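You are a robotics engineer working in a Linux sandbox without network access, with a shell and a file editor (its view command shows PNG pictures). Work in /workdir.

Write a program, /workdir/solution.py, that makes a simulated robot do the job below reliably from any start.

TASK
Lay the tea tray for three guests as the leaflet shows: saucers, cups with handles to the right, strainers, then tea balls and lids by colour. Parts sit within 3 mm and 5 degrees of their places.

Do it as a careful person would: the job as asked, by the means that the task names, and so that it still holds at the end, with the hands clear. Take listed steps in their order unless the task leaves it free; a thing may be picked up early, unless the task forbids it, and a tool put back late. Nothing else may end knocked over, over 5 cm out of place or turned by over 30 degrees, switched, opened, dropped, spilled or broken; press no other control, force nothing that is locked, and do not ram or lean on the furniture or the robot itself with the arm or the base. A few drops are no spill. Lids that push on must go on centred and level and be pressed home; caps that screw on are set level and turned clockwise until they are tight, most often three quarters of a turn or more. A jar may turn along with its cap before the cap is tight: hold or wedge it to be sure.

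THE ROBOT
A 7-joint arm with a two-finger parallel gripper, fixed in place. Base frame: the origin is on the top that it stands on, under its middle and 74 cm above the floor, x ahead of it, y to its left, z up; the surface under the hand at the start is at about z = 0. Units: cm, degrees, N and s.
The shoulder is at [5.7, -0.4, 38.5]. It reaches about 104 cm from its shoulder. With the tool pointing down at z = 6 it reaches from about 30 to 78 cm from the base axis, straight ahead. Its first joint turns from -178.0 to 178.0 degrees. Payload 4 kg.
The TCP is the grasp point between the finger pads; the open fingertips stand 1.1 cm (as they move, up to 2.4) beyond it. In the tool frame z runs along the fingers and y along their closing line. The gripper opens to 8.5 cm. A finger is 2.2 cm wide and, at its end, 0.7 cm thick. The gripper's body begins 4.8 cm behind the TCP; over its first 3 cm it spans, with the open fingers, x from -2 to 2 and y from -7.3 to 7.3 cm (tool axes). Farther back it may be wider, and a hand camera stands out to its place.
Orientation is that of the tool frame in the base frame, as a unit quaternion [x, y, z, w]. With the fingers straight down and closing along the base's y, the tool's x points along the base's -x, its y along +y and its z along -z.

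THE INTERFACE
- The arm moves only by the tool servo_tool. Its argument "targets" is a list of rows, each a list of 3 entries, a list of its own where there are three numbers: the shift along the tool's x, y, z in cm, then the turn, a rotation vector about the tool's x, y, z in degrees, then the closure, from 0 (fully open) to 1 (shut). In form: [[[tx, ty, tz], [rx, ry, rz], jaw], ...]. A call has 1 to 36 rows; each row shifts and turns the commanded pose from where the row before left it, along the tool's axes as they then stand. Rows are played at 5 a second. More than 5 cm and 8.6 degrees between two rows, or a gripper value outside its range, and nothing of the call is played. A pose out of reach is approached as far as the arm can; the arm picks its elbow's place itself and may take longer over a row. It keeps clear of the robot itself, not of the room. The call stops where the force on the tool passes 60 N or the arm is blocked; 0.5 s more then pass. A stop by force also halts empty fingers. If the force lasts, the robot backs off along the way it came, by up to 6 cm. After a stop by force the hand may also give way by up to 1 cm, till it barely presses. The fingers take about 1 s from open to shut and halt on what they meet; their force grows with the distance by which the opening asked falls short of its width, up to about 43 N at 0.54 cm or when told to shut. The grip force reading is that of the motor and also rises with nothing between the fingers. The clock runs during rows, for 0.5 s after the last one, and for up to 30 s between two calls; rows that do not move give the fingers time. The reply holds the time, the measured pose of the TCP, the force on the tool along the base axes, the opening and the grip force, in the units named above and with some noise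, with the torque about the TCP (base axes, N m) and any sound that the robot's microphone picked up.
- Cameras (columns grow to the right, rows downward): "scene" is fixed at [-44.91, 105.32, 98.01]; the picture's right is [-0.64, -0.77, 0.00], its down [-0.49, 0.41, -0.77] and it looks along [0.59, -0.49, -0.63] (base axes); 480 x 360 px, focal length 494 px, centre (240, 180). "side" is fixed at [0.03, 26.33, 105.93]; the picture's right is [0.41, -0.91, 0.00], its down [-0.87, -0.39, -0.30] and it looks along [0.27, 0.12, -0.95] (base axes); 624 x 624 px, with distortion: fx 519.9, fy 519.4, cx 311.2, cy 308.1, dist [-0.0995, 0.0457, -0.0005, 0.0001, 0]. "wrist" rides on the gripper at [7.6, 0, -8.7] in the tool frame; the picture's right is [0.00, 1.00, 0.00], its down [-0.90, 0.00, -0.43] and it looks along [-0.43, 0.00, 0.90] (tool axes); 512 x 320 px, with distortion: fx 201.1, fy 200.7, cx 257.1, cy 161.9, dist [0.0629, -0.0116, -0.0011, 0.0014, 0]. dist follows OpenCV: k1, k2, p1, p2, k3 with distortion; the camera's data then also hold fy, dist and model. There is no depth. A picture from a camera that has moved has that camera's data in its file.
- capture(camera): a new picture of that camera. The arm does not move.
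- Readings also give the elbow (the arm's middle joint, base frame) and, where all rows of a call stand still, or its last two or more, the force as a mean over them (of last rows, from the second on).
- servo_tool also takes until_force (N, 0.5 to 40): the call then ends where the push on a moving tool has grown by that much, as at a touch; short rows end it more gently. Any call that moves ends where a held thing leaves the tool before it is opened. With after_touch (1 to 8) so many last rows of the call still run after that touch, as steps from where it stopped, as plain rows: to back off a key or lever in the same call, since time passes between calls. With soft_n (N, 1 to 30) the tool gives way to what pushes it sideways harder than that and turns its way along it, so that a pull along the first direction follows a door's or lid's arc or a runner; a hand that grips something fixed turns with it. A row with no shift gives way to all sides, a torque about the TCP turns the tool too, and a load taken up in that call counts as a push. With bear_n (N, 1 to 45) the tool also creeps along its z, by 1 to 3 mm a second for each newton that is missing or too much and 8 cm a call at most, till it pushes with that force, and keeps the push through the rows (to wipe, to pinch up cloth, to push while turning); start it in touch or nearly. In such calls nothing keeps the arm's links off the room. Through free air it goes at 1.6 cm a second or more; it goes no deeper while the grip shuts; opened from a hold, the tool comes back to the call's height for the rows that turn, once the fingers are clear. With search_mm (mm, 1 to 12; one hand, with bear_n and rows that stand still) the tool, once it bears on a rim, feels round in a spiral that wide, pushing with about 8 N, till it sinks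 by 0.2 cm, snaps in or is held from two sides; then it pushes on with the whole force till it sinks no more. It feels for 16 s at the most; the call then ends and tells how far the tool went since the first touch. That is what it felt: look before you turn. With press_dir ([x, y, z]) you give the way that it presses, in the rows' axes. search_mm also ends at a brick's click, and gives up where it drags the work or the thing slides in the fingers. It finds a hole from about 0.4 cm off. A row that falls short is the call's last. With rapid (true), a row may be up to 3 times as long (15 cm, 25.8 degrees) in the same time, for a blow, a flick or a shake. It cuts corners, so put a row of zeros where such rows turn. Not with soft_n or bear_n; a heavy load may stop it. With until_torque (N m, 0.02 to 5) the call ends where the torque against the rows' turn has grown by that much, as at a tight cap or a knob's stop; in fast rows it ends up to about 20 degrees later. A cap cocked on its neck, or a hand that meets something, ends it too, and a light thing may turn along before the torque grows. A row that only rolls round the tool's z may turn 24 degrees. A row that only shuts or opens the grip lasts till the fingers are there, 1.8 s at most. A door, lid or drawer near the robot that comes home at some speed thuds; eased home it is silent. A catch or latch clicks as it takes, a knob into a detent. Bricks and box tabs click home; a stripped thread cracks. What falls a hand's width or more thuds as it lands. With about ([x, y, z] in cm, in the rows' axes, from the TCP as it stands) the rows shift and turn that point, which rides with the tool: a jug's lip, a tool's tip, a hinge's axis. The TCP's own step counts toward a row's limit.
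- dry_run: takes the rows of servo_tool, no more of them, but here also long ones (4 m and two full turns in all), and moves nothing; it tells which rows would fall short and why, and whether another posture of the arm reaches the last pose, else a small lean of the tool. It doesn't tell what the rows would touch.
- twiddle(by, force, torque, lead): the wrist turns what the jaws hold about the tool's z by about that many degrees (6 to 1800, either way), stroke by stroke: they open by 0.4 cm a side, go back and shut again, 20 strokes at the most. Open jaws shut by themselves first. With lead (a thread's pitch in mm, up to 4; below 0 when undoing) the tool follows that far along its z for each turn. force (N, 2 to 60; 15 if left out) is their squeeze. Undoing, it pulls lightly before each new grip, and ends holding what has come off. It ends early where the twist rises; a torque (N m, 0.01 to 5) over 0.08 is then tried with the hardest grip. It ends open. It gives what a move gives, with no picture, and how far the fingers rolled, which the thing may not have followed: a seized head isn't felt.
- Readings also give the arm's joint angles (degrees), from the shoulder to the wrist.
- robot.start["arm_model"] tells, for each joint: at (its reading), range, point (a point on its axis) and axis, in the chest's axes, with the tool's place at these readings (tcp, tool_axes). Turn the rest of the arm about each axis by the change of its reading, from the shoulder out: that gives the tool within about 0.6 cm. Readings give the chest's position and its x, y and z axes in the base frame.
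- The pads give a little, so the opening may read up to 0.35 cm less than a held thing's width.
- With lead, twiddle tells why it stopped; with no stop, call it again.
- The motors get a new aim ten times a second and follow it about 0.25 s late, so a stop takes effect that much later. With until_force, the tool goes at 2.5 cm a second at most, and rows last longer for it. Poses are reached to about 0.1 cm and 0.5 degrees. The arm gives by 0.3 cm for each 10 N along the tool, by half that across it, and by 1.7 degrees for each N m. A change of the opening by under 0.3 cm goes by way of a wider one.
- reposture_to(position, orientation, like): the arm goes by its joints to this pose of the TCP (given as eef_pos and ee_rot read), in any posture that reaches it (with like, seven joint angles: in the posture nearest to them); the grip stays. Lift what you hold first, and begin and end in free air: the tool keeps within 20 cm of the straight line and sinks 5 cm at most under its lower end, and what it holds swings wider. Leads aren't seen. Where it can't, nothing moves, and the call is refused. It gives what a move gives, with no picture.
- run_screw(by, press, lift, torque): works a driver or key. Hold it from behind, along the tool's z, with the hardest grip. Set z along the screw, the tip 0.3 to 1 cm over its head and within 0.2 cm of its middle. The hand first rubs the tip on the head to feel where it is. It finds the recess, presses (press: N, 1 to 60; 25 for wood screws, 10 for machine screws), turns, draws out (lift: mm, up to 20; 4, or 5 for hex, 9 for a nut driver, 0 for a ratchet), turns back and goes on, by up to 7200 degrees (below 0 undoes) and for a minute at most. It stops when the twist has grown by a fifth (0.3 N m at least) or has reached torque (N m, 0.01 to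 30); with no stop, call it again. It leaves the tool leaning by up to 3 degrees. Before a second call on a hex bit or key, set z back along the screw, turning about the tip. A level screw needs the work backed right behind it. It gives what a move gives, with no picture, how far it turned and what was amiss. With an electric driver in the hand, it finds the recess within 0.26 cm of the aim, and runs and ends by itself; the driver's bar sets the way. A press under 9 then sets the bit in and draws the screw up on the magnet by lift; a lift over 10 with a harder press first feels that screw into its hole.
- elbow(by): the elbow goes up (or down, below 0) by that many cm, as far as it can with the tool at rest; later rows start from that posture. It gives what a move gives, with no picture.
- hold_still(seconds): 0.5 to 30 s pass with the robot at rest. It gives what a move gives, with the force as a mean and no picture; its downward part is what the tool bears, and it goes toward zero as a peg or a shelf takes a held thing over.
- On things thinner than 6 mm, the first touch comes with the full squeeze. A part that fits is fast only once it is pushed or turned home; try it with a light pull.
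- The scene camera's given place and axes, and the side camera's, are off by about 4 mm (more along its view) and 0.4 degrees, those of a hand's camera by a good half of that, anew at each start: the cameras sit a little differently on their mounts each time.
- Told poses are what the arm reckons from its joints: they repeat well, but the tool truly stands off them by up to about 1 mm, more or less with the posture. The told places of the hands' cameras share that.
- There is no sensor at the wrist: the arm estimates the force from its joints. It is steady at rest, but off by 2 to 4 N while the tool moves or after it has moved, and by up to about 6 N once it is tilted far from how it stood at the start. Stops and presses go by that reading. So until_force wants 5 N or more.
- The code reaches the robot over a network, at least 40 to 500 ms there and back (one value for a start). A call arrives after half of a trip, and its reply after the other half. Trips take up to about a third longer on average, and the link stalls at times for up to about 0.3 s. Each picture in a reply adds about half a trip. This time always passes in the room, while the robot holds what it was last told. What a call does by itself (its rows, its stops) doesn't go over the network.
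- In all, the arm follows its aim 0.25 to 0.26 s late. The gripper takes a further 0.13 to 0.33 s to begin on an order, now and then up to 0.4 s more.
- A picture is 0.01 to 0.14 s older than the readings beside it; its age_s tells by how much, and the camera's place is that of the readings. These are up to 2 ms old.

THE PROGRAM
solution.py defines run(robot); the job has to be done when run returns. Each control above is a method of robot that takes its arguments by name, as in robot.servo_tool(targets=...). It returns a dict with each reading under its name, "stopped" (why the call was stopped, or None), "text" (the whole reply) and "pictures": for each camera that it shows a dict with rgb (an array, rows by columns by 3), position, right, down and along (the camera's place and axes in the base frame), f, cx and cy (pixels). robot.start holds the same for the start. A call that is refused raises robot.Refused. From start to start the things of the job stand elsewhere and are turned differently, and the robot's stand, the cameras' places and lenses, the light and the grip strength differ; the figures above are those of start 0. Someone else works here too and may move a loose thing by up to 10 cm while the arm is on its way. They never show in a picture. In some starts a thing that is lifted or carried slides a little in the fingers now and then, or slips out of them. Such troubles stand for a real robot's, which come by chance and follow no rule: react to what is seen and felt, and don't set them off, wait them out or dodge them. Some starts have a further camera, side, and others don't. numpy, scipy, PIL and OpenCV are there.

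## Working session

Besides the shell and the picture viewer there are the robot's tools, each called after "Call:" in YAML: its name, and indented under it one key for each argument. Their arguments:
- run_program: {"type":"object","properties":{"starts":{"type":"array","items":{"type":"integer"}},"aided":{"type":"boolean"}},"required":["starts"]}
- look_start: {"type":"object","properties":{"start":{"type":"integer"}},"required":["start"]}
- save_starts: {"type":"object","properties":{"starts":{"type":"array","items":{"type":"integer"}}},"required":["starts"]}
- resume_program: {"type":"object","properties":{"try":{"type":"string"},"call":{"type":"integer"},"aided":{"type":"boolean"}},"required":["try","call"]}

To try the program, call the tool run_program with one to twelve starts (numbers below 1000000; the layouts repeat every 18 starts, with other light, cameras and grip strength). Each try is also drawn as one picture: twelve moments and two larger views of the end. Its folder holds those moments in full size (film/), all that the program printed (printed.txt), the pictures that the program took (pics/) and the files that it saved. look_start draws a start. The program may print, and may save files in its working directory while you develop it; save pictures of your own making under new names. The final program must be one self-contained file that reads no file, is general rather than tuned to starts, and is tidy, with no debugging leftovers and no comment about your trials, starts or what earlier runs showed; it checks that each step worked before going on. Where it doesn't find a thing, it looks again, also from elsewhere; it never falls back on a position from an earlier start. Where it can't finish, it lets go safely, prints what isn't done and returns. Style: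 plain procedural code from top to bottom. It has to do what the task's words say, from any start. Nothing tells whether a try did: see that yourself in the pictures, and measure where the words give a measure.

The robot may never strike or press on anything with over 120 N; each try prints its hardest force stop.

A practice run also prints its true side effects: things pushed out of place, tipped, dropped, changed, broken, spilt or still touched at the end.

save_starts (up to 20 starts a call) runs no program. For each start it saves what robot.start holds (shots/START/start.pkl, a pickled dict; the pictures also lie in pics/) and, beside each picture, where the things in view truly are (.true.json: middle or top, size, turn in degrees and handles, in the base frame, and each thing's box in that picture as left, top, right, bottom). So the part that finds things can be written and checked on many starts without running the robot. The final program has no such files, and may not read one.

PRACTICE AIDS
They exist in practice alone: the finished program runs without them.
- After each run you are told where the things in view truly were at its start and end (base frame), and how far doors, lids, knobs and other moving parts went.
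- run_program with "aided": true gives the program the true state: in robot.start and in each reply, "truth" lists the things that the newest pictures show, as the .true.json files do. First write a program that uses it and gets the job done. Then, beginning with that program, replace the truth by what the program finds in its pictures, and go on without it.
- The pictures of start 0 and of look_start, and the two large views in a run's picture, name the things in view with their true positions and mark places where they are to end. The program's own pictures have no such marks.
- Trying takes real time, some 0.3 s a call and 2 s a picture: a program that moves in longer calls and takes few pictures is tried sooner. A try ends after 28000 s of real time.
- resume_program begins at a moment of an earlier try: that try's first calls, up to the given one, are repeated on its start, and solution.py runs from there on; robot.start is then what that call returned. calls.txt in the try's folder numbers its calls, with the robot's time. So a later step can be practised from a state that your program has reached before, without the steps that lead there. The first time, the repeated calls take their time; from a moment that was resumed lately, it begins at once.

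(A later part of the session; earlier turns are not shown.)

```bash
cd /workdir && cat src/p4.py
```

```text
# ---------------------------------------------------------------- choosing grips

# The opening on the way in, and the width that is held.
OPENING = {"saucer": FULL_GAP, "cup": 7.8, "strainer": 7.2, "ball": 4.2, "lid": 3.4}
WIDTH = {"saucer": 8.4, "cup": 6.0, "strainer": 5.8, "ball": 2.6, "lid": 1.54}
# The opening that is asked for where the full squeeze would shoot a part out or crush it.
SQUEEZE = {"saucer": 8.0, "ball": 2.515}
ALIKE = {"saucer": 16, "ball": 2}  # on so many sides a grip that has failed would be the same
FIRM_GAP = 8.28  # a saucer that reads narrower has begun to slide out
# The height at which the pads meet a part, and how far the fingertips pass that point.
CONTACT = {"saucer": (1.65, 0.5), "cup": (5.8, 1.5), "strainer": (4.4, 0.5), "ball": (1.35, 0.5),
           "lid": (2.5, 0.5)}
LEANS, SAUCER_LEANS = (-24, -12, 0, 12, 24), (0, 10, 20, 30, 37, 43)
SAUCER_CHORD = 0.9  # a saucer is wider than the hand opens, so it is held this far off its middle
SAUCER_RUN = 1.3  # the fingers come down this much farther out and then slide in
LYING = 45  # a part that is tilted by more lies on its side
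MOST_TRIES = 8
OFF_RING = {"saucer": 0.13, "cup": 0.13, "strainer": 0.14, "lid": 0.15}  # passes at the first try
SIDES = np.arange(0, 360, 4)
SPINS = np.array([turn(z=side) for side in SIDES])


def grasp(kind, lean, height, bite):
    """The tool's pose in a part's frame, with the camera towards its x."""
    x, edge = (-SAUCER_CHORD, -1.1) if kind == "saucer" else (0, 0)
    if kind == "saucer":  # the lower edge of a leaning finger has to stay off the ground
        bite = min(bite, (height - 0.15 - 2.2 * np.sin(np.radians(lean))) / np.cos(np.radians(lean)))
    return shift(x, 0, height) @ hand_down(0, lean) @ shift(edge, 0, bite - fingertip(WIDTH[kind]))


def usual_grasps(kind):
    """Grasps from above, a row for each lean and a column for each side, and what the lean costs."""
    leans = np.array(SAUCER_LEANS if kind == "saucer" else LEANS)
    grasps = np.array([SPINS @ grasp(kind, lean, *CONTACT[kind]) for lean in leans])
    return grasps, np.abs(leans)[:, None] / 40


def way_out(kind, holds):
    """Tool poses in the part's frame, from the grasp on, that take the open fingers off it."""
    back = -unit(holds[..., :3, 0] * [1, 1, 0]) * (SAUCER_RUN if kind == "saucer" else 0)
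    ways = np.array([holds] * 4)
    for way, length in zip(ways[1:], (0, 1.8, 6)):
        way[..., :3, 3] += back - length * holds[..., :3, 2]
    return ways


def effort(job, part, poses, holds):
    """How hard it is to hold a part at these poses by these grasps; 10 and more cannot be done."""
    poses, holds = np.broadcast_arrays(poses, holds)
    ways = way_out(part.kind, holds).reshape(4, -1, 4, 4)
    tools = poses.reshape(-1, 4, 4) @ ways
    cost = strain(tools).reshape(4, -1).max(0)
    room = np.full(len(cost), 3.0)
    balls, solids = hand_balls(WIDTH[part.kind], OPENING[part.kind]), obstacles(job, part)
    for way, tool in zip(ways, tools):
        fine = (cost < 10) & (room > -0.1)
        room[fine] = np.minimum(room[fine], clearance(solids, balls, tool[fine]))
        if part.kind == "cup":
            room[fine] = np.minimum(room[fine], clearance([box(np.eye(4), HANDLE_BOX)], balls, way[fine]))
    cost += 1.5 * np.maximum(1.2 - room, 0) ** 2 + 0.05 * (3 - room) + 10 * (room <= -0.1)
    return cost.reshape(poses.shape[:-2])


def release_pose(kind, goal):
    """Where a part is let go. The fingers do not fit into a strainer, so a ball drops from its rim."""
    return shift(z=RESTS[kind][2] - 0.4) @ goal if kind == "ball" else goal


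def choose_grasp(job, part, goal):
    """The best grasp that serves both where the part is and at its goal, and its cost."""
    grasps, cost = usual_grasps(part.kind)
    there = effort(job, part, release_pose(part.kind, goal), grasps)
    if part.kind == "cup":
        there += 0.5 * (np.abs(wrap(SIDES)) > 90)  # the camera does not see the handle
    else:
        there = there.min(1, keepdims=True)
    if part.kind in ALIKE and part.tried is not None:
        turned = bearing((part.pose @ grasps)[..., :3, 0]) - part.tried
        there = there + (np.cos(np.radians(ALIKE[part.kind] * turned)) > -0.5)
    cost = cost + there + effort(job, part, part.pose, grasps)
    return grasps.reshape(-1, 4, 4)[cost.argmin()], cost.min()


# ---------------------------------------------------------------- taking and setting down

def clear_above(job, tool, least=0):
    """The lowest pose straight above this one where the hand and its load are well clear."""
    heights = least + np.arange(14)
    poses = np.array([shift(z=height) @ tool for height in heights])
    room = room_for(job, loaded_balls(job), poses)
    return poses[np.argmax(np.minimum(room, 2.2) - heights / 100)]


def rise(job):
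    move(job, clear_above(job, tool_pose(job), 0.1), 1.2)


def refit(job, part, guess, view, give=STIFF):
    """Fit a part close to where it is taken to be; `give` is how far it may have tilted."""
    twist = 5 if part.kind == "cup" else STIFF
    tilt = STIFF if part.kind == "ball" else 3 if 1 < tilt_of(guess) < 179 else give
    spread, axes = [0.7, 0.7, 0.05 if tilt == STIFF else 0.15, tilt, tilt, twist], swing_to(UP, guess[:3, 2])
    if abs(tilt_of(guess) - 90) < 30:
        spread, axes = [0.7, 0.7, 0.05, twist, 1, 5], turn(z=bearing(guess[:3, 2]))
    return fit(part, guess, [view], spread, (10, 6, 3, 2), blockers_for(job, part, guess), axes)


def plainest(fits):
    """The first of these fits, unless a later and freer one is clearly better."""
    return fits[np.argmin([np.log(1.04 - found.score) + 0.35 * rank for rank, found in enumerate(fits)])]


def seated(job, part, place):
    """The part's pose if it stood level at the height of its place."""
    height = goal_of(job, part.kind, place)[2, 3]
    return shift(*middle(part.kind, part.pose)[:2], height) @ turn(z=bearing(part.pose[:3, 0]))


def see_seated(job, part, place, view):
    """Measure a part that is in or near its place."""
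    if part.kind == "ball":
        return fit_seated(job, part, place, [view])
    return plainest([refit(job, part, seated(job, part, place), view), refit(job, part, part.pose, view, 2)])


def fit_held(job, view, slid):
    """The held part may have slid down, or also forward, or also have swung. A ball rolls either way."""
    part, guess = job.held, view.tool @ shift(z=slid) @ job.grip
    axes = swing_to(view.tool[:3, 2], -guess[:3, 2]) @ view.tool
    twist = 3 if part.kind == "cup" else STIFF
    freedoms = [(0.5, STIFF)] if part.kind == "ball" else [(0.01, STIFF), (0.5, STIFF), (0.5, 3)]
    return plainest([fit(part, guess, [view.unloaded], [forward, 0.2, 0.4, swing / 2, swing, twist],
                         (12, 7, 4, 2, 2), (), axes) for forward, swing in freedoms])


def see_held(job):
    """Take a picture and measure in it how the part lies in the fingers."""
    part, view = job.held, look(job)
    found = fit_held(job, view, 0)
    if found.score < 0.65:
        found = max([found, fit_held(job, view, 0.7), fit_held(job, view, 1.4)], key=lambda found: found.score)
    grip = inverse(view.tool) @ found.pose
    if part.kind == "ball":
        gone = found.score < 0.45 or np.linalg.norm(grip[:3, 3] - job.grip[:3, 3]) > 0.9
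    else:
        gone = view.gap < SQUEEZE.get(part.kind, 0.8) + 0.1
    if gone:
        part.pose = job.held = None
        raise Trouble(f"the {name_of(part)} is not in the fingers")
    if found.score < 0.45:
        raise Trouble(f"the {name_of(part)} does not lie in the fingers as it should")
    job.grip, job.sight = grip, view
    return view


def holds_firm(job):
    """Whether the part that has just been lifted has stayed where it was gripped."""
    kind, before = job.held.kind, job.grip
    try:
        see_held(job)
    except Trouble:
        return False
    if kind == "saucer" and (job.now["finger_gap"] < FIRM_GAP or tilt_of(job.grip @ inverse(before)) > 5):
        return False
    return middle(kind, job.grip)[2] - middle(kind, before)[2] < 0.6 or tilt_of(job.held.pose) > LYING


def hover(job, part, hold):
    """Go over a part with the fingers open and look at it once more."""
    travel(job, part.pose @ way_out(part.kind, hold)[-1], OPENING[part.kind])
    view, before = look(job), part.pose
    found = refit(job, part, before, view)
    if found.score < 0.7 and tilt_of(before) < LYING and before[2, 3] < 2:
        afresh = fit_standing(job, part, before, [view])
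        found = afresh if afresh.score > found.score + 0.1 else found
    found.score += 0.1 * (tilt_of(before) > LYING)  # steel on its side mirrors the ground
    part.pose = found.pose if believed(found) else None
    part.refuted = [middle(part.kind, before)] if found.score < 0.3 and found.seen > 0.5 else []
    if part.pose is None or flat_gap(part.pose[:3, 3], before[:3, 3]) > 1.2:
        raise Trouble(f"the {name_of(part)} is not where it was")


def take(job, part, hold):
    """From over a part, grip it, lift it a little to see that the grip holds, and lift it clear."""
    way = part.pose @ way_out(part.kind, hold)[::-1]
    if play(job, paced([tool_pose(job), *way[:3]], 0.5) + paced(way[2:], 0.2) + [way[3]], until_force=8):
        raise Trouble(f"the fingers met something on the way to the {name_of(part)}")
    set_gap(job, SQUEEZE.get(part.kind, 0))
    grip = inverse(tool_pose(job)) @ part.pose
    grip[1, 3] -= apply(grip, [0, 0, hold[2, 3]])[1]
    job.held, job.grip, part.tried = part, grip, bearing(way[3][:3, 0])
    move(job, shift(z=1.4) @ way[3], 0.7)
    if not holds_firm(job):
        if job.held:
            play(job, paced([tool_pose(job), way[3]], 0.3), until_force=6)
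            job.held, job.grip = part, grip
            let_go(job)
        raise Trouble(f"the grip on the {name_of(part)} has not held")
    rise(job)


def lower(job, seat, slack):
    """Lower the held part until it rests, which must be within `slack` of the seat's height."""
    near = shift(z=slack) @ seat
    rows = paced([tool_pose(job), near], 0.25) + paced([near, shift(z=-slack - 0.4) @ seat], 0.1)
    part, stopped = job.held, play(job, rows, until_force=6)
    if not stopped or not job.held or tool_pose(job)[2, 3] > near[2, 3]:
        raise Trouble(f"the {name_of(part)} did not come to rest at the right height")


def centre(job, aim):
    """Nudge the held part until it is right over its place; the joints stick and slip a little."""
    spot = middle(job.held.kind, aim @ job.grip)
    for _ in range(8):
        if flat_gap(middle(job.held.kind, tool_pose(job) @ job.grip), spot) < 0.035:
            break
        if play(job, [aim], until_force=6):
            break
    if not job.held:
        raise Trouble("the part has left the fingers")


def let_go(job):
    """Open the fingers and draw them off the part."""
    part = job.held
    part.pose, job.held = tool_pose(job) @ job.grip, None
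    way = part.pose @ way_out(part.kind, inverse(job.grip))
    set_gap(job, OPENING[part.kind])
    follow(job, [way[:3]], 0.5)
    move(job, way[3])


# ---------------------------------------------------------------- laying the tray

def see_support(job, kind, place, view):
    """Measure what the part in the hand is to rest on."""
    below = RESTS[kind][0]
    support = laid(job, below, place)
    if below == "tray":
        found = fit_tray(job, job.tray, [view], [0.5, 0.5, STIFF, 0.1], (8, 5, 3, 2),
                         solids_of(resting(job)) + tray_solids(job)[1:])
    else:
        found = refit(job, support, support.pose, view)
    if found.score < GOOD or found.seen < 0.3:
        raise Trouble(f"the {below} is not where it was")
    if below != "tray":
        agree = flat_gap(found.pose[:3, 3], support.pose[:3, 3]) < 0.25
        support.pose = between(support.pose, found.pose, 0.5 if agree else 1)
        if not in_place(job, support, place, MOST_TRIES):
            support.place = None
            raise Trouble(f"the {name_of(support)} has shifted")
    elif flat_gap(found.pose[:3, 3], job.tray[:3, 3]) > 0.25:
        job.tray = found.pose


def tool_for(job, goal, side):
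    """The tool pose that puts the held part at the goal, a round one with the camera at `side`."""
    hold = inverse(job.grip)
    if job.held.kind == "cup":
        return goal @ hold
    return shift(*goal[:3, 3]) @ turn(z=side - bearing(hold[:3, 0])) @ hold


def lookout(job, goal, seat):
    """A tool pose beside the seat from which the camera sees past the held part to its support."""
    below, _, depth = RESTS[job.held.kind]
    rim = apply(goal, circle(RADIUS.get(below, RING_RADIUS), depth))
    others = [part for part in resting(job) if flat_gap(part.pose[:3, 3], goal[:3, 3]) > 2]
    blockers, plans = tray_solids(job)[1:] + solids_of(others), []
    for back in (4.5, 7, 9.5, 12):
        tool = clear_above(job, shift(*-back * unit(seat[:3, 0] * [1, 1, 0])) @ seat, 1.5)
        view = changed(job.sight, tool=tool, pose=tool @ job.mount)
        plans.append((strain(tool)[0] + back / 25 - 2 * in_sight(view, rim, blockers).mean(), tool))
    return min(plans, key=lambda plan: plan[0])[1]


def choose_side(job, place):
    """The best bearing of the camera for laying the held part, or None if the grip does not serve."""
    goal = release_pose(job.held.kind, goal_of(job, job.held.kind, place))
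    spun = np.array([tool_for(job, goal, side) for side in SIDES]) @ job.grip
    cost = effort(job, job.held, spun, inverse(job.grip))
    return SIDES[cost.argmin()] if cost.min() < 10 else None


def lay(job, place, side):
    """Carry the held part to its place, seat it, let go and see where it has come to rest.

    How far it drifts from the hand as it is let go is allowed for with the next one of its kind.
    """
    part, kind = job.held, job.held.kind
    over, goal = shift(z=RESTS[kind][2] + 0.4), goal_of(job, kind, place)
    heading = turn(z=bearing(tool_for(job, goal, side)[:3, 0]))
    travel(job, lookout(job, goal, over @ tool_for(job, goal, side)))
    see_support(job, kind, place, see_held(job))
    goal = goal_of(job, kind, place, apply(heading, job.drift[kind]))
    above = shift(z=1) @ over @ tool_for(job, goal, side)
    follow(job, [[tool_pose(job), shift(z=tool_pose(job)[2, 3] - above[2, 3]) @ above, above]], 2)
    see_held(job)
    seat = tool_for(job, goal, side)
    if kind == "ball":
        lowest = apply(seat, hand_balls(WIDTH[kind])[:, :3])[:, 2].min()
        aim = shift(z=goal[2, 3] + RESTS[kind][2] + 0.25 - lowest) @ seat
        move(job, aim, 0.4)
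    else:
        move(job, over @ seat, 0.4)
        lower(job, seat, 0.5)
        aim = shift(z=tool_pose(job)[2, 3] - seat[2, 3] + 0.08) @ seat
    centre(job, aim)
    let_go(job)
    part.pose, part.tried = seated(job, part, place), None
    view = look_from(job, middle(kind, part.pose), 19) if kind == "ball" else look(job)
    released, found = part.pose, see_seated(job, part, place, view)
    part.pose = found.pose if believed(found) else None
    if part.pose is None:
        raise Trouble(f"the {name_of(part)} does not show in its place")
    if found.score > 0.75:
        drift = apply(inverse(heading), middle(kind, part.pose) - middle(kind, released)) * [1, 1, 0]
        job.drift[kind] = (job.drift[kind] + limited(drift, 2 * PLAY)) / 2


def in_place(job, part, place, tries):
    """Whether a part sits as it should; after several tries the margin to the limits is less."""
    goal = goal_of(job, part.kind, place)
    off = middle(part.kind, part.pose) - middle(part.kind, goal)
    if part.kind == "ball":
        return np.linalg.norm(off) < 1.5
    from_ring = flat_gap(middle(part.kind, part.pose), ring_of(job, place))
    twist = abs(wrap(bearing(part.pose[:3, 0]) - bearing(goal[:3, 0]))) * (part.kind == "cup")
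    return (from_ring < min(OFF_RING[part.kind] + 0.02 * tries, 0.3) and abs(off[2]) < 0.5
            and max(twist, tilt_of(part.pose)) < min(3.3 + 0.35 * tries, 5))


def accept(job, part, place, tries):
    """Count a part as laid if it sits as it should."""
    if in_place(job, part, place, tries):
        part.pose, part.place = seated(job, part, place), place
    return part.place is not None
```

```bash
cd /workdir && cat src/p5.py src/devlog.py
```

```text
# ---------------------------------------------------------------- when a part is awkward or lost

# Grasps across a cup or strainer that is not upright: leans, and heights from the rim down.
STEEP_LEANS, STEEP_DEPTHS = (45, 57, 70, 90, 125, -125), (-0.2, 0.6, 1.4, 2.7)
SPARE_PLACES = level_grid(np.arange(-8, 35, 3), np.arange(-16, 5, 3)).reshape(-1, 3)  # on the mat


def spare_places(job, part):
    """The roomiest free places on the mat."""
    places = apply(job.room, SPARE_PLACES + MAT_TOP * UP)
    room = distance(tray_solids(job) + solids_of(resting(job, part)), places + 1.5 * UP, 12)
    order = np.argsort(-room)[:14]
    return places[order][room[order] > min(RADIUS[part.kind] + 3.5, room.max() - 0.1)]


def rest_for(kind, hold, lying):
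    """A part's pose on the ground at the origin: upright, or on its side under the hand."""
    if not lying:
        return np.eye(4)
    down = np.cross(hold[:3, 1], UP)
    rest = turn(y=ON_SIDE[kind][0]) @ turn(z=-bearing(down * np.sign(down @ hold[:3, 2] + 1e-9)))
    rest = shift(*-middle(kind, rest)) @ rest
    return shift(z=-part_balls(kind, rest)[:, 2].min()) @ rest


def choose_spare_place(job, part, holds):
    """For each grasp the best pose on a spare place, and its cost. Upright is best."""
    places = np.array([shift(*place) @ SPINS[::5] for place in spare_places(job, part)])
    goals, costs = [], []
    for lying in (False, True) if part.kind in RIMS else (False,):
        goals.append(places.reshape(-1, 1, 4, 4) @ [rest_for(part.kind, hold, lying) for hold in holds])
        outward = (unit(goals[-1][..., :2, 3] - SHOULDER[:2]) * goals[-1][..., :2, 2]).sum(-1)
        # A part that lies with its mouth to the robot is the easiest to stand up.
        costs.append(effort(job, part, goals[-1], holds) + lying * (4 + outward))
    goals, costs = np.concatenate(goals), np.concatenate(costs)
    return goals[costs.argmin(0), np.arange(len(holds))], costs.min(0)


def put_away(job):
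    """Set the held part down on a spare place."""
    (goal,), (cost,) = choose_spare_place(job, job.held, inverse(job.grip)[None])
    if cost >= 10:
        raise Trouble(f"there is no room to set the {name_of(job.held)} down")
    travel(job, clear_above(job, goal @ inverse(job.grip), 2))
    see_held(job)
    move(job, shift(z=1.5) @ goal @ inverse(job.grip), 1)
    lower(job, goal @ inverse(job.grip), 1.0)
    let_go(job)


def set_aside(job, part):
    """Stand a part on a spare place, or failing that lay it there so that it can be stood up."""
    grasps, cost = usual_grasps(part.kind)
    if tilt_of(part.pose) > LYING and part.kind in RIMS:
        grasps = np.array([SPINS @ grasp(part.kind, lean, HEIGHT[part.kind] - depth, 0.9)
                           for lean in STEEP_LEANS for depth in STEEP_DEPTHS])
        cost = 0
    cost = cost + effort(job, part, part.pose, grasps)
    holds, cost = grasps[np.arange(len(grasps)), cost.argmin(1)], cost.min(1)
    holds, cost = holds[cost < 10], cost[cost < 10]
    if len(holds):
        cost = cost + choose_spare_place(job, part, holds)[1]
    if not (cost < 10).any():
        part.pose = part.place = None  # it may not be where it seemed to be
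        raise Trouble(f"the hand cannot get at the {name_of(part)}")
    hover(job, part, holds[cost.argmin()])
    part.place = None
    take(job, part, holds[cost.argmin()])
    put_away(job)


def review(job, views):
    """Follow every part that the pictures show shifted, and forget those that they do not show."""
    sound = set()  # where the top of a stack is in its place, so is the rest
    for part in sorted(resting(job), key=lambda part: -part.pose[2, 3]):
        if part.place in sound:
            continue
        twist = 3 if part.kind == "cup" else STIFF
        found = fit(part, part.pose, views, [0.4, 0.4, 0.05, 0.5, 0.5, twist], (5, 3, 2),
                    blockers_for(job, part, part.pose), swing_to(UP, part.pose[:3, 2]))
        shifted = flat_gap(found.pose[:3, 3], part.pose[:3, 3]) > 0.35
        if found.seen > 0.6 and found.score < 0.4:
            part.pose = part.place = None
        elif found.seen > 0.6 and found.score > 0.7 and shifted:
            part.pose, part.place = found.pose, part.place if part.kind == "ball" else None
        elif believed(found) and part.place is not None and part.kind != "ball":
            sound.add(part.place)


def look_again(job):
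    """Get clear, see what still is where it was, and find the rest."""
    if job.held:
        with suppress(Trouble):
            see_held(job)
    if not job.held:
        set_gap(job, min(job.now["finger_gap"] + 1.5, FULL_GAP))
    spot, side = tool_pose(job)[:3, 3] * [1, 1, 0] + 2 * UP, bearing(tool_pose(job)[:3, 0])
    with suppress(Trouble):
        move(job, clear_above(job, tool_pose(job), 4), 1.2)
    if not job.held:
        set_gap(job, FULL_GAP)
    unwind(job)
    views = [look_from(job, spot, 30, side + swing) for swing in (0, 90)]
    follow_tray(job, views, 0.4)
    find_parts(job, views)  # a part that has dropped may hide another
    review(job, views)
    find_parts(job, views)
    search(job, views, TRAY_VIEWS[:1] + TABLE_VIEWS + WIDER_VIEWS)


# ---------------------------------------------------------------- the job

def in_the_way(job, part, pose):
    """The highest other part that rests at or over this pose of the part."""
    under = ["ball"] + list(RESTS)[:list(RESTS).index(part.kind)]
    near = [other for other in resting(job, part) if (other.place is None or other.kind not in under)
            and flat_gap(middle(other.kind, other.pose), pose[:3, 3]) < RADIUS[part.kind] + 1
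            and middle(other.kind, other.pose)[2] > pose[2, 3] + 0.3]
    return max(near, key=lambda other: other.pose[2, 3], default=None)


def do_step(job, kind, place, tries):
    """One try at bringing a part of this kind to this place, or at clearing the way for that."""
    goal = goal_of(job, kind, place)
    fitting = [part for part in job.parts if part.kind == kind and part.place is None
               and part.colour in (None, COLOURS[place]) and part.pose is not None]
    part = job.held
    if part and not any(part is other for other in fitting):
        return put_away(job)
    if not part:
        if not fitting:
            raise Trouble(f"no {kind} is to be seen")
        near = [part for part in fitting if flat_gap(part.pose[:3, 3], goal[:3, 3]) < 6]
        hold, cost, part = min(((*choose_grasp(job, part, goal), part) for part in near or fitting),
                               key=lambda plan: plan[1])
        if near and tilt_of(part.pose) < LYING:
            found = see_seated(job, part, place, look_from(job, middle(kind, part.pose), 20))
            part.pose = found.pose if believed(found) else part.pose
            if accept(job, part, place, tries):
                return None
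        blocker = in_the_way(job, part, part.pose) or in_the_way(job, part, goal)
        if blocker or cost >= 10 or tilt_of(part.pose) > LYING:
            set_aside(job, blocker or part)
            return look_again(job)
        hover(job, part, hold)
        take(job, part, hold)
    side = choose_side(job, place)
    if side is None or in_the_way(job, part, goal):
        return put_away(job)
    lay(job, place, side)
    return accept(job, part, place, tries)


def next_step(job, tries):
    """The first step in the leaflet's order that is still to be done and can be."""
    for index, kind in enumerate(RESTS):
        for place in range(3):
            ready = all(laid(job, earlier, place) for earlier in list(RESTS)[:index])
            if ready and not laid(job, kind, place) and tries[kind, place] < MOST_TRIES:
                return kind, place
    return None


def check_tray(job):
    """Look at the whole tray, which creeps a little as it is laid, and at what stands on it."""
    views = look_round(job, CHECK_VIEWS)
    follow_tray(job, views)
    review(job, views)
    find_parts(job, views)


def lay_all(job):
    """Do step after step, look again after any trouble, and check the tray after each kind of part."""
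    tries, troubled, checked = Counter(), False, "saucer"
    for _ in range(120):
        step = next_step(job, tries)
        stage = step[0] if step else "end"
        try:
            if troubled:
                troubled, checked = False, None
                look_again(job)
            elif checked != stage:
                checked = stage
                check_tray(job)
            elif step:
                tries[step] += 1
                do_step(job, *step, tries[step] - 1)
            else:
                return
        except (Trouble, job.robot.Refused) as trouble:
            print(f"Looking again: {trouble}.")
            troubled = step is not None


def finish(job):
    """Set down what is still held, take the hand clear and tell what is not done."""
    with suppress(Trouble, job.robot.Refused):
        if job.held:
            put_away(job)
    with suppress(Trouble, job.robot.Refused):
        if job.held:
            play(job, paced([tool_pose(job), shift(z=-tool_pose(job)[2, 3]) @ tool_pose(job)], 0.4),
                 until_force=6)
        if job.held:
            let_go(job)
        move(job, shift(z=5) @ tool_pose(job))
    missing = [f"{kind} for the {COLOURS[place]} guest" for kind in RESTS for place in range(3)
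               if not laid(job, kind, place)]
    print(f"Not done: {', '.join(missing)}." if missing else "The tray is laid.")


def run(robot):
    parts = [SimpleNamespace(kind=kind, colour=None if kind in ("saucer", "strainer") else colour,
                             pose=None, place=None, tried=None, refuted=[])
             for kind in BANDS for colour in COLOURS]
    picture = robot.start["pictures"]["wrist"]
    job = SimpleNamespace(robot=robot, home=robot.start, now=robot.start, jaw=0.0, held=None, grip=None,
                          parts=parts, drift={kind: np.zeros(3) for kind in RESTS},
                          grey=grey_of([picture]), leaflet=shift(y=LEAFLET_FOOT) @ turn(x=-LEAFLET_LEAN))
    job.camera_offset = picture["position"] - apply(tool_pose(job), LENS)
    job.mount = job.told_mount = inverse(tool_pose(job)) @ shift(*-job.camera_offset) @ camera_pose(picture)
    try:
        survey(job)
        lay_all(job)
    except (Trouble, robot.Refused) as trouble:
        print(f"Stopped: {trouble}.")
    finish(job)


# ---------------------------------------------------------------- development log
import pickle, time, traceback
np.set_printoptions(precision=2, suppress=True, linewidth=170)
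LOG, OUT, STATE = [], open('log.txt', 'w'), {}
def say(*a):
    print(*a, file=OUT); OUT.flush()
def name(p): return f"{p.colour or ''} {p.kind}"
def err(part, pose, things=None):
    things = STATE.get('truth') if things is None else things
    if not things or pose is None: return ''
    c = apply(pose, [1.25 * (part.kind == 'cup'), 0, HEIGHT[part.kind] / 2])
    ts = [t for t in things if t['name'].split()[-1] == part.kind and (not part.colour or t['name'].startswith(part.colour))]
    if not ts: return 'no truth'
    t = min(ts, key=lambda t: np.linalg.norm(c - t['centre']))
    s = f"err {c - t['centre']} tilt {tilt_of(pose):.1f}/{t['tilt']}"
    return s + (f" yaw {wrap(bearing(pose[:3, 0]) - t['yaw']):.1f}" if part.kind == 'cup' else '')
def look(job):
    reply = job.robot.capture(camera="wrist"); p = dict(reply["pictures"]["wrist"])
    STATE['truth'] = reply.get('truth'); STATE['job'] = job
    p.update(joints=job.now['joint angles'], tool=tool_pose(job), truth=reply.get('truth'), gap=job.now["finger_gap"], mount=job.mount, told_mount=job.told_mount, camera_offset=job.camera_offset, grey=job.grey,
             tray=getattr(job, 'tray', None), room=getattr(job, 'room', None), grip=job.grip, leaflet=job.leaflet,
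             parts=[(q.kind, q.colour, q.pose, q is job.held) for q in job.parts], places=[q.place for q in job.parts])
    pickle.dump(p, open(f'v{len(LOG):03d}.pkl', 'wb')); LOG.append(0)
    return wrist_view(job, p, job.now["finger_gap"])
def hook(fn, after=None, before=None):
    if fn not in globals(): return
    old = globals()[fn]
    def new(*a, **k):
        if before: before(*a, **k)
        try: r = old(*a, **k)
        except Trouble as e:
            if not getattr(e, 'said', 0): say(f'!! {fn}: {e}', STATE['job'].now['stopped'] or '', np.round(STATE['job'].now['joint angles']).astype(int)); e.said = 1
            raise
        if after: after(r, *a, **k)
        return r
    globals()[fn] = new
def fs(r): return f"v{len(LOG) - 1} s{r.score:.2f}/{r.seen:.2f}"
hook('fit', lambda r, *a, **k: (STATE.update(fit0=STATE.get('fit'), fit=r), STATE.setdefault('fits', []).append((a[0].kind, r))))
hook('fit_tray', lambda r, *a, **k: STATE.update(tray=r))
hook('see_seated', lambda r, job, part, *a, **k: say('  seated', name(part), fs(r), 'd', r.pose[:3, 3] - part.pose[:3, 3], err(part, r.pose)))
hook('refit', lambda r, job, part, *a, **k: traceback.extract_stack()[-3].name != 'see_seated' and say('  refit', name(part), fs(r), 'd', r.pose[:3, 3] - part.pose[:3, 3], err(part, r.pose)))
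hook('see_held', lambda r, job, *a, **k: say('  held', f'v{len(LOG) - 1}', *['%.2f' % f.score for _, f in STATE['fits'][-3 if job.held.kind != 'ball' else -1:]], 'd', job.grip[:3, 3] - STATE['g'][:3, 3], turn_of(job.grip @ inverse(STATE['g'])).round(1), err(job.held, r.tool @ job.grip), 'gap', job.now['finger_gap'], job.now['grip_force']),
     lambda job, *a, **k: STATE.update(g=job.grip))
hook('see_support', lambda r, job, kind, *a: kind == 'saucer' and say('  tray', fs(STATE['tray']), job.tray[:3, 3], round(bearing(job.tray[:3, 0]), 2)))
hook('hover', None, lambda job, part, hold: say('HOVER', name(part), part.pose[:3, 3].round(1), 'polar', polar(part.pose @ hold).round(), 't', job.now['time'], np.round(job.now['joint angles']).astype(int)))
hook('lower', lambda r, job, seat, *a: say('  touch %.2f' % (tool_pose(job)[2, 3] - seat[2, 3]), job.now['force'], polar(tool_pose(job)).round()))
hook('centre', lambda r, job, aim: say('  centre', middle(job.held.kind, tool_pose(job) @ job.grip) - middle(job.held.kind, aim @ job.grip), round(job.now['time'] - STATE['t']), job.now['stopped'] or ''), lambda job, aim: STATE.update(t=job.now['time']))
hook('in_place', lambda r, job, part, place, tries: flat_gap(part.pose[:3, 3], goal_of(job, part.kind, place)[:3, 3]) < 3 and say('  INPLACE' if r else '  !! OFF', name(part), apply(inverse(job.tray), middle(part.kind, part.pose))[:2] - [RING_X[place], 0], 'tilt %.1f' % tilt_of(part.pose), 'yaw %.1f' % wrap(bearing(part.pose[:3, 0]) - bearing(job.tray[:3, 0])) if part.kind == 'cup' else ''))
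hook('survey', lambda r, job: say('survey', job.mount[:3, 3] - LENS, turn_of(inverse(job.told_mount) @ job.mount), job.tray[:3, 3], [name(p) for p in job.parts if p.pose is None]))
hook('review', lambda r, job, *a: say('  review lost', [name(p) for p in job.parts if p.pose is None], f'v{len(LOG) - 1}', ' '.join(f'{k[:2]}{f.score:.2f}/{f.seen:.1f}' for k, f in STATE['fits'] if f.seen > .6 and f.score < .7)), lambda *a: STATE.update(fits=[]))
hook('find_parts', lambda r, job, *a: STATE.get('up') and say('  found', [(name(p), p.pose[:3, 3].round(1).tolist(), err(p, p.pose)) for p in STATE['lost'] if p.pose is not None], f'v{len(LOG) - 1}'), lambda job, *a: STATE.update(lost=[p for p in job.parts if p.pose is None]))
hook('follow_tray', lambda r, job, *a: say('  follow', fs(STATE['fit']), job.tray[:2, 3], round(bearing(job.tray[:3, 0]), 2), job.tray[:2, 3] - STATE['t0'][:2, 3]), lambda job, *a: STATE.update(t0=job.tray))
hook('set_aside', None, lambda job, part: say('ASIDE', name(part)))
hook('put_away', None, lambda job: say('  PUTAWAY', name(job.held)))
hook('choose_spare_place', lambda r, job, part, holds: len(holds) == 1 and say('  spare', r[0][0][:3, 3], 'tilt', round(tilt_of(r[0][0])), 'cost', r[1], polar(r[0][0] @ holds[0]).round()))
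hook('do_step', None, lambda *a: STATE.update(up=1))
hook('travel'); hook('lay'); hook('take'); hook('look_again')
def watch(job):
    seen = STATE.setdefault('seen', {})
    for t in STATE['truth'] or []:
        if t['name'] in ('saucer', 'tea strainer'): continue
        old = seen.get(t['name']); seen[t['name']] = t['centre']
        busy = STATE.get('busy', [])
        if old and np.linalg.norm(np.subtract(old, t['centre'])) > 0.35 and not any(all(w in t['name'].split()[::2] or w == t['name'].split()[-1] for w in b) for b in busy[-2:]):
            say('  ** MOVED', t['name'], old, t['centre'], t['tilt'], f'v{len(LOG) - 1}')
hook('look', lambda r, job: watch(job))
hook('take', None, lambda job, part, *a: STATE.setdefault('busy', []).append(name(part).split()))
_run = run
def run(robot):
    t0 = time.process_time()
    try: _run(robot)
    except Exception: say(traceback.format_exc()); print(traceback.format_exc()[-600:])
    job = STATE['job']; pickle.dump(STATE['truth'], open('end.pkl', 'wb')); say('END laid', sum(p.place is not None for p in job.parts), 't', job.now['time'], 'cpu', round(time.process_time() - t0))
```

```bash
cd /workdir && cat src/p3.py
```

```text
# ---------------------------------------------------------------- finding things

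# Two circles on or round each part; the first shows more of its colour than the second.
# Height, first radius, second radius.
BANDS = {"cup": (7.2, 2.8, 1.9), "lid": (1.1, 2.2, 3.7), "strainer": (4.5, 2.6, 2.0),
         "saucer": (2.0, 3.8, 4.9), "ball": (1.3, 0.6, 2.1)}
LYING_BANDS = (3.0, 2.0, 6.0)
UPTURNED_BANDS = {"cup": (7.0, 2.2, 3.6), "strainer": (4.5, 1.6, 3.2)}
# Where the camera looks: x and y from the tray, distance, and its bearing from the tray's x.
TRAY_VIEWS = [(0, -4, 32, 90), (-3, 0, 23, 180), (3, 0, 23, 0)]
TABLE_VIEWS = [(32, 6, 34, 20), (32, -4, 32, 110), (0, -20, 32, 90), (-28, -10, 32, 160),
               (-30, 4, 34, 90)]
WIDER_VIEWS = [(-40, 8, 40, 150), (-35, -25, 38, 120), (-12, -16, 28, 180), (15, -14, 28, 20),
               (42, -16, 38, 60), (42, 16, 38, 60), (24, 0, 28, 70)]
CHECK_VIEWS = [(-5, 0, 30, 170), (5, 0, 30, 10)]
GOOD = 0.55  # the least score of a fit that is believed
STIFF = 1e-3


def name_of(part):
    return f"{part.colour} {part.kind}" if part.colour else part.kind


def laid(job, kind, place):
    return next((part for part in job.parts if part.kind == kind and part.place == place), None)


def ring_of(job, place):
    return apply(job.tray, [RING_X[place], 0, 0])


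def goal_of(job, kind, place, drift=0.0):
    """Where to set a part so that it ends over the ring, as far as its support allows."""
    below, height, _ = RESTS[kind]
    base = ring_of(job, place)
    if below != "tray":
        support = laid(job, below, place)
        base = (support.pose if support else goal_of(job, below, place))[:3, 3]
    aside = limited((ring_of(job, place) - drift - base) * [1, 1, 0], 3 * PLAY if kind == "ball" else PLAY)
    return shift(*base + aside + height * UP) @ turn(z=bearing(job.tray[:3, 0]))


def on_tray(job, point):
    return (np.abs(apply(inverse(job.tray), point)[:2]) < TRAY_HALF).all()


def ground_at(job, point):
    """The point under this one on the tray's floor, the mat or the table."""
    on_mat = distance([box(job.room, MAT_BOX)], np.r_[point[:2], 0]) < 0
    return np.r_[point[:2], MAT_TOP + TRAY_FLOOR if on_tray(job, point) else MAT_TOP * on_mat]


def level_grid(xs, ys):
    return np.stack([*np.meshgrid(xs, ys), np.zeros((len(ys), len(xs)))], -1)


def spot_tray(views):
    """The best match of the tray's shape to what is bamboo in the pictures, and its score."""
    points = level_grid(np.arange(-60, 105, 0.5), np.arange(-100, 100, 0.5)) + [0, 0, 2.2]
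    bamboo = np.max([sample(view.tones["bamboo"] * view.free, project(view, points))
                     for view in views], axis=0)
    patch = level_grid(*[np.arange(-20, 20.1, 0.5)] * 2)
    best = 0, np.eye(4)
    for angle in range(0, 180, 3):
        over = (np.abs(apply(turn(z=-angle), patch)[..., :2]) - TRAY_HALF).max(-1)
        inside, rim, margin = over < 0, (over < 0) & (over > -1.2), (over > 0.6) & (over < 2.6)
        kernel = (inside / inside.sum() + rim / rim.sum()) / 2 - margin / margin.sum()
        scores = cv2.filter2D(bamboo, -1, np.float32(kernel), borderType=cv2.BORDER_CONSTANT)
        if scores.max() > best[0]:
            x, y, _ = points.reshape(-1, 3)[scores.argmax()]
            pose = shift(x, y, MAT_TOP) @ turn(z=angle)
            best = scores.max(), pose if pose[:2, 1] @ [x, y] > 0 else pose @ turn(z=180)
    return best


def follow_tray(job, views, least=0.0):
    """Measure the tray by its outline, and follow it if it has gone farther than `least`."""
    tray, blockers = SimpleNamespace(kind="tray", colour="bamboo"), solids_of(resting(job))
    found = fit(tray, job.tray, views, [0.5, 0.5, STIFF, STIFF, STIFF, 0.5], (6, 4, 2, 2), blockers)
    if found.seen > 0.5 and found.score < 0.65:
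        found = fit(tray, spot_tray(views)[1], views, [2, 2, STIFF, STIFF, STIFF, 4], (10, 7, 4, 2, 2))
    ends = np.outer(RING_X, [1, 0, 0])
    gone = flat_gap(apply(found.pose, ends), apply(job.tray, ends)).max()
    if found.seen > 0.5 and found.score > 0.65 and gone > least:
        for part in resting(job):
            if part.place is not None and gone > 0.3:
                part.pose = found.pose @ inverse(job.tray) @ part.pose
        job.tray = found.pose


def fit_leaflet(job, views):
    """Shift the leaflet so that its sides and its foot lie where the pictures turn bright."""
    corners = np.array([(-1, 0, 1), (-1, 0, 0), (1, 0, 0), (1, 0, 1)]) * [LEAFLET_HALF, 0, LEAFLET_HEIGHT]
    rim = np.vstack([np.linspace(a, b, 30)[3:-3] for a, b in zip(corners, corners[1:])])
    inward = np.repeat([(0.5, 0, 0), (0, 0, 0.8), (-0.5, 0, 0)], 24, axis=0)
    shifts = level_grid(np.arange(-5, 5, 0.2), np.arange(-2, 2, 0.2)).reshape(-1, 1, 3)
    scores = 0
    for view in views:
        inner, outer = (project(view, apply(job.room, apply(job.leaflet, points) + shifts))
                        for points in (rim + inward, rim - inward / 2))
        rise = sample(view.tones[None], inner) - sample(view.tones[None], outer)
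        scores = scores + (rise * sample(view.free, inner) * sample(view.free, outer)).sum(1)
    job.leaflet = shift(*shifts[np.argmax(scores), 0]) @ job.leaflet


def spots(job, views, colour, bands):
    """Free places on the table where the pictures show these bands, the clearest first."""
    pitch, (height, *radii) = 0.3, bands
    points = apply(job.room, level_grid(np.arange(-56, 62, pitch), np.arange(-44, 31, pitch)))
    steps = [(circle(radius / pitch, 0, 12)[:, 1::-1]).round().astype(int) for radius in radii]
    scores = []
    for ground in (0, MAT_TOP):
        layer = points + [0, 0, ground + height]
        votes, count = 0, 4
        for view in views:
            pixels = project(view, layer)
            image, free = sample(view.tones[colour], pixels), sample(view.free, pixels)
            free *= np.minimum(1, 32 / np.linalg.norm(layer - view.pose[:3, 3], axis=-1)) ** 3
            for first, second in zip(*steps):
                weight = np.minimum(np.roll(free, first, (0, 1)), np.roll(free, second, (0, 1)))
                rise = np.roll(image, first, (0, 1)) - np.roll(image, second, (0, 1))
                votes, count = votes + weight * np.clip(3 * rise, -1, 1), count + weight
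        scores.append(votes / count)
    best = np.max(scores, axis=0)
    peaks = (best >= cv2.dilate(best, np.ones((13, 13)))) & (best > 0.2)
    places = points[peaks] + np.outer(np.argmax(scores, axis=0)[peaks], [0, 0, MAT_TOP])
    places = places[np.argsort(-best[peaks])]
    return places[distance(obstacles(job), places + [0, 0, 1.3]) > 0.35]


def blockers_for(job, part, pose):
    """The solids that may hide a part at this pose. A ball shows through the mouth of what it lies in."""
    solids = []
    for other in resting(job, part):
        gap = flat_gap(other.pose[:3, 3], pose[:3, 3])
        if part.kind == "ball" and other.kind in RIMS and gap < 2:
            wall = (RIMS[other.kind][0][0] + 0.1, -1.2, 0), (3.2, 1.2, HEIGHT[other.kind])
            solids += [box(other.pose @ turn(z=angle), wall) for angle in range(0, 360, 45)]
        elif gap < 16:
            solids += solids_of([other])
    return solids


def aim_handle(part, pose, views):
    """Turn a cup about its axis so that its handle covers the most of its colour."""
    if part.kind != "cup":
        return pose
    angles = np.arange(0, 360, 4)
    line = np.vstack([np.linspace(a, b, 4) for a, b in zip(HANDLE_LINE[1:-2], HANDLE_LINE[2:-1])])
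    points = np.array([apply(pose @ turn(z=angle), line) for angle in angles])
    body = [box(pose @ turn(z=angle), ((-2.2, -2.2, 0), (2.2, 2.2, 7.2))) for angle in (0, 30, 60)]
    scores = 0
    for view in views:
        steps = np.arange(-9, 9, 0.7)[:, None, None, None]
        clear = distance(body, points + steps * unit(view.pose[:3, 3] - points)).min(0) > 0.2
        pixels = project(view, points)
        tone = sample(view.tones[part.colour], pixels)
        scores = scores + ((tone - 0.3) * clear * sample(view.free, pixels)).sum(1)
    return pose @ turn(z=angles[np.argmax(scores)])


def fit_standing(job, part, guess, views):
    """Fit a part that stands on the table, the mat or the tray, or aslant on some edge."""
    blockers = blockers_for(job, part, guess)
    twist = 8 if part.kind == "cup" else STIFF
    tilt = STIFF if part.kind == "ball" else 12
    guess = aim_handle(part, guess, views)
    free = fit(part, guess, views, [1.5, 1.5, 0.7, tilt, tilt, twist], (7, 5, 3, 2), blockers, guess)
    if free.score < GOOD / 2:
        return free
    if part.kind == "cup":
        free = fit(part, aim_handle(part, free.pose, views), views, [1, 1, 0.7, 12, 12, twist],
                   (4, 2, 2), blockers, free.pose)
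    top = apply(free.pose, [0, 0, BANDS[part.kind][0]])
    ground = MAT_TOP * (top[2] - BANDS[part.kind][0] > MAT_TOP / 2)
    if on_tray(job, top):
        ground = MAT_TOP + TRAY_FLOOR
    level = fit(part, shift(*top[:2], ground) @ turn(z=bearing(free.pose[:3, 0])), views,
                [1, 1, STIFF, STIFF, STIFF, twist], (4, 2, 2), blockers)
    aslant = tilt_of(free.pose) > 7.5 and free.score > level.score + 0.02
    return free if aslant or free.score > level.score + 0.15 else level


def shows_bare_rim(job, place, views):
    """Whether the far rim of the cup at this place shows its colour, which a strainer would hide."""
    cup, tones = goal_of(job, "cup", place), []
    rims = apply(cup, [circle(radius, HEIGHT["cup"]) for radius in (2.65, 2.83, 3.0)])
    for view in views:
        far = (rims[0] - cup[:3, 3])[:, :2] @ (cup[:2, 3] - view.pose[:2, 3]) > 0
        tone = sample(view.tones[COLOURS[place]], project(view, rims)).max(0)
        tones += list(tone[far & in_sight(view, rims[1], ())])
    return len(tones) > 0 and np.mean(tones) > 0.15


def shows_ball(job, part, pose, views):
    """Whether a ball's colour shows at this pose."""
    points, blockers, tones = apply(pose, circle(0.6, 1.8, 12)), blockers_for(job, part, pose), []
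    for view in views:
        tones += list(sample(view.tones[part.colour], project(view, points))[in_sight(view, points, blockers)])
    return len(tones) > 5 and np.mean(tones) > 0.7


def fit_seated(job, part, place, views):
    """Fit a part that has come down in or near one of its places on the tray."""
    goal, twist = goal_of(job, part.kind, place), 8 if part.kind == "cup" else STIFF
    if part.kind == "strainer" and (shows_bare_rim(job, place, views) or not laid(job, "cup", place)):
        return SimpleNamespace(pose=goal, score=0.0, seen=0.0)
    inside = part.kind == "ball" and laid(job, "strainer", place)
    found = fit(part, aim_handle(part, goal, views), views, [1, 1, STIFF if inside else 0.3, 3, 3, twist],
                (7, 5, 3, 2), blockers_for(job, part, goal))
    if inside and shows_ball(job, part, found.pose, views):  # down there its edges may be too dark to see
        found.score, found.seen = max(found.score, 0.7), max(found.seen, 1)
    return found


def fit_lying(job, part, place, views):
    """Fit a cup or strainer that lies on its side."""
    blockers, (tilt, height), fits = blockers_for(job, part, shift(*place)), ON_SIDE[part.kind], []
    lying = shift(z=height) @ turn(y=tilt) @ shift(z=-HEIGHT[part.kind] / 2)
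    for angle in range(0, 360, 30):
        found = SimpleNamespace(pose=shift(*place) @ turn(z=angle) @ lying)
        for reaches in ((12, 8, 5), (5, 3, 2)):
            guess = aim_handle(part, found.pose, views)
            axes = turn(z=bearing(guess[:3, 2]))
            found = fit(part, guess, views, [2, 2, 0.3, 8, 3, 20], reaches, blockers, axes)
        fits.append(found)
    return max(fits, key=lambda found: found.score)


def believed(found):
    return found.score > GOOD and found.seen > 0.5


def fit_upturned(job, part, place, views):
    """Fit a cup or strainer that stands on its mouth."""
    found = SimpleNamespace(pose=shift(*place + HEIGHT[part.kind] * UP) @ turn(x=180))
    for reaches in ((7, 5, 3), (3, 2, 2)):
        found = fit(part, aim_handle(part, found.pose, views), views, [1.5, 1.5, STIFF, STIFF, STIFF, 8],
                    reaches, blockers_for(job, part, found.pose))
    return found


def has_room(job, part, pose):
    """Whether a part could be at this pose without sticking in another."""
    return distance(solids_of(resting(job, part)), part_balls(part.kind, pose)[:, :3]).min() > -0.5


def find_parts(job, views):
    """Look through the pictures for every part whose place is not known."""
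    for part in job.parts:
        if part.pose is not None:
            continue
        places = spots(job, views, part.colour, BANDS[part.kind])[:5]
        loose = [fit_standing(job, part, shift(*place), views) for place in places]
        fits = [fit_seated(job, part, place, views) for place in range(3) if not laid(job, part.kind, place)]
        if part.kind in RIMS and not any(found.score > 0.7 for found in fits + loose):
            for how, bands in ((fit_lying, LYING_BANDS), (fit_upturned, UPTURNED_BANDS[part.kind])):
                places = spots(job, views, part.colour, bands)[:3]
                loose += [how(job, part, ground_at(job, place), views) for place in places]
        fits += [found for found in loose if has_room(job, part, found.pose)]
        taken = part.refuted + [middle(part.kind, other.pose) for other in resting(job)
                                if other.kind == part.kind]
        fits = [found for found in fits if believed(found)
                and all(np.linalg.norm(middle(part.kind, found.pose) - spot) > 2 for spot in taken)]
        if fits:
            part.pose = max(fits, key=lambda found: found.score * found.seen / (found.seen + 0.3)).pose


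def look_from(job, point, distance, side=None):
    travel(job, view_pose(job, point, distance, side))
    return look(job)


def look_round(job, places):
    views = []
    for x, y, distance, side in places:
        try:
            views.append(look_from(job, apply(job.room, [x, y, 2]), distance,
                                   side + bearing(job.room[:3, 0])))
        except Trouble as trouble:
            print(f"One view is left out: {trouble}.")
    return views


def find_tray(job):
    """Find the tray in the first pictures, or else with the wrist camera, round the base."""
    views = [make_view(picture, grey_of([picture])) for picture in job.robot.start["pictures"].values()]
    score, pose = spot_tray(views)
    for around in (0, 40, -40, 80, -80):
        if score > 0.4:
            break
        here = polar(tool_pose(job))
        there = np.array([around, 36, 30, 0, 0, 0])
        follow(job, [[from_polar(*values) for values in np.linspace(here, there, 20)]])
        score, pose = spot_tray([look(job)])
    if score <= 0.4:
        raise Trouble("the tray is not to be seen")
    job.tray, job.room = pose, shift(z=-MAT_TOP) @ pose


def survey(job):
    """Fit the tray and the wrist camera's seat, then find every part."""
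    find_tray(job)
    views = look_round(job, TRAY_VIEWS[:1])
    score, pose = spot_tray(views)
    job.tray = fit_tray(job, pose if score > 0.4 else job.tray, views, [2, 2, STIFF, 4], (10, 7, 4, 2)).pose
    if flat_gap(job.tray[:3, 3], job.room[:3, 3]) < 4:
        job.room = shift(z=-MAT_TOP) @ job.tray
    views += look_round(job, TRAY_VIEWS[1:] + TABLE_VIEWS)
    job.grey = grey_of([view.picture for view in views])
    found = fit_tray(job, job.tray, views, [2, 2, STIFF, 3] + [0.3] * 3 + [0.4] * 3, (6, 4, 3, 2, 2))
    if found.score < 0.6:
        raise Trouble("the tray's rings do not show clearly")
    job.tray, job.mount = found.pose, found.mount
    views = [wrist_view(job, view.picture, FULL_GAP) for view in views]
    follow_tray(job, views[:len(TRAY_VIEWS)])
    fit_leaflet(job, views)
    find_parts(job, views)
    search(job, views, WIDER_VIEWS)


def search(job, views, places):
    """Look from one place after another until every part is found."""
    for place in places:
        if all(part.pose is not None for part in job.parts):
            return
        views = views + look_round(job, [place])
        find_parts(job, views)
```

```bash
cd /workdir && cat lg.sh; ls; sh lg.sh 045_start115 | grep -n "met something" | head; ls runs 2>/dev/null | tail -8
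```

```text
for d in $(ls -d runs/$1*); do echo "== $d"; grep -v '^  File\|^ *[~^]*$\|^    try: \|^ plan  s' $d/log.txt | sed 's/stopped in row [0-9]*: //; s/; the commanded pose is now the measured one//; s/the force on the tool changed by as much as was asked/touch/; s/np.float64//g; s/  */ /g'; done
__pycache__
base.py
build.sh
cam.py
colstat.py
dev.py
handchk.py
lg.sh
mont.py
ov.py
pics
res.py
resume.py
runs
shots
solution.py
src
src_v1
src_v2
src_v3
src_v4
src_v5
start0
t1.py
t10.py
t11.py
t12.py
t13.py
t14.py
t15.py
t16.py
t17.py
t18.py
t19.py
t2.py
t20.py
t21.py
t22.py
t23.py
t24.py
t25.py
t26.py
t27.py
t28.py
t29.py
t3.py
t30.py
t31.py
t32.py
t33.py
t34.py
t35.py
t36.py
t37.py
t38.py
t39.py
t4.py
t40.py
t41.py
t42.py
t43.py
t44.py
t45.py
t46.py
t47.py
t48.py
t49.py
t5.py
t50.py
t51.py
t52.py
t6.py
t7.py
t8.py
t9.py
tr.py
vview.py
61:!! take: the fingers met something on the way to the green cup touch; the commanded pose now lies on the row's line, as far along as the tool got [-17 45 -10 123 18 9 102]
71:!! take: the fingers met something on the way to the green cup touch; the commanded pose now lies on the row's line, as far along as the tool got [-21 46 -16 123 38 11 83]
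81:!! take: the fingers met something on the way to the green cup touch; the commanded pose now lies on the row's line, as far along as the tool got [-25 47 -21 123 55 14 66]
91:!! take: the fingers met something on the way to the green cup touch; the commanded pose now lies on the row's line, as far along as the tool got [-32 50 -31 122 67 20 56]
101:!! take: the fingers met something on the way to the green cup touch; the commanded pose now lies on the row's line, as far along as the tool got [-37 53 -40 122 74 27 50]
044_start110
044_start111
045_start112
045_start113
045_start114
045_start115
045_start116
045_start117
```

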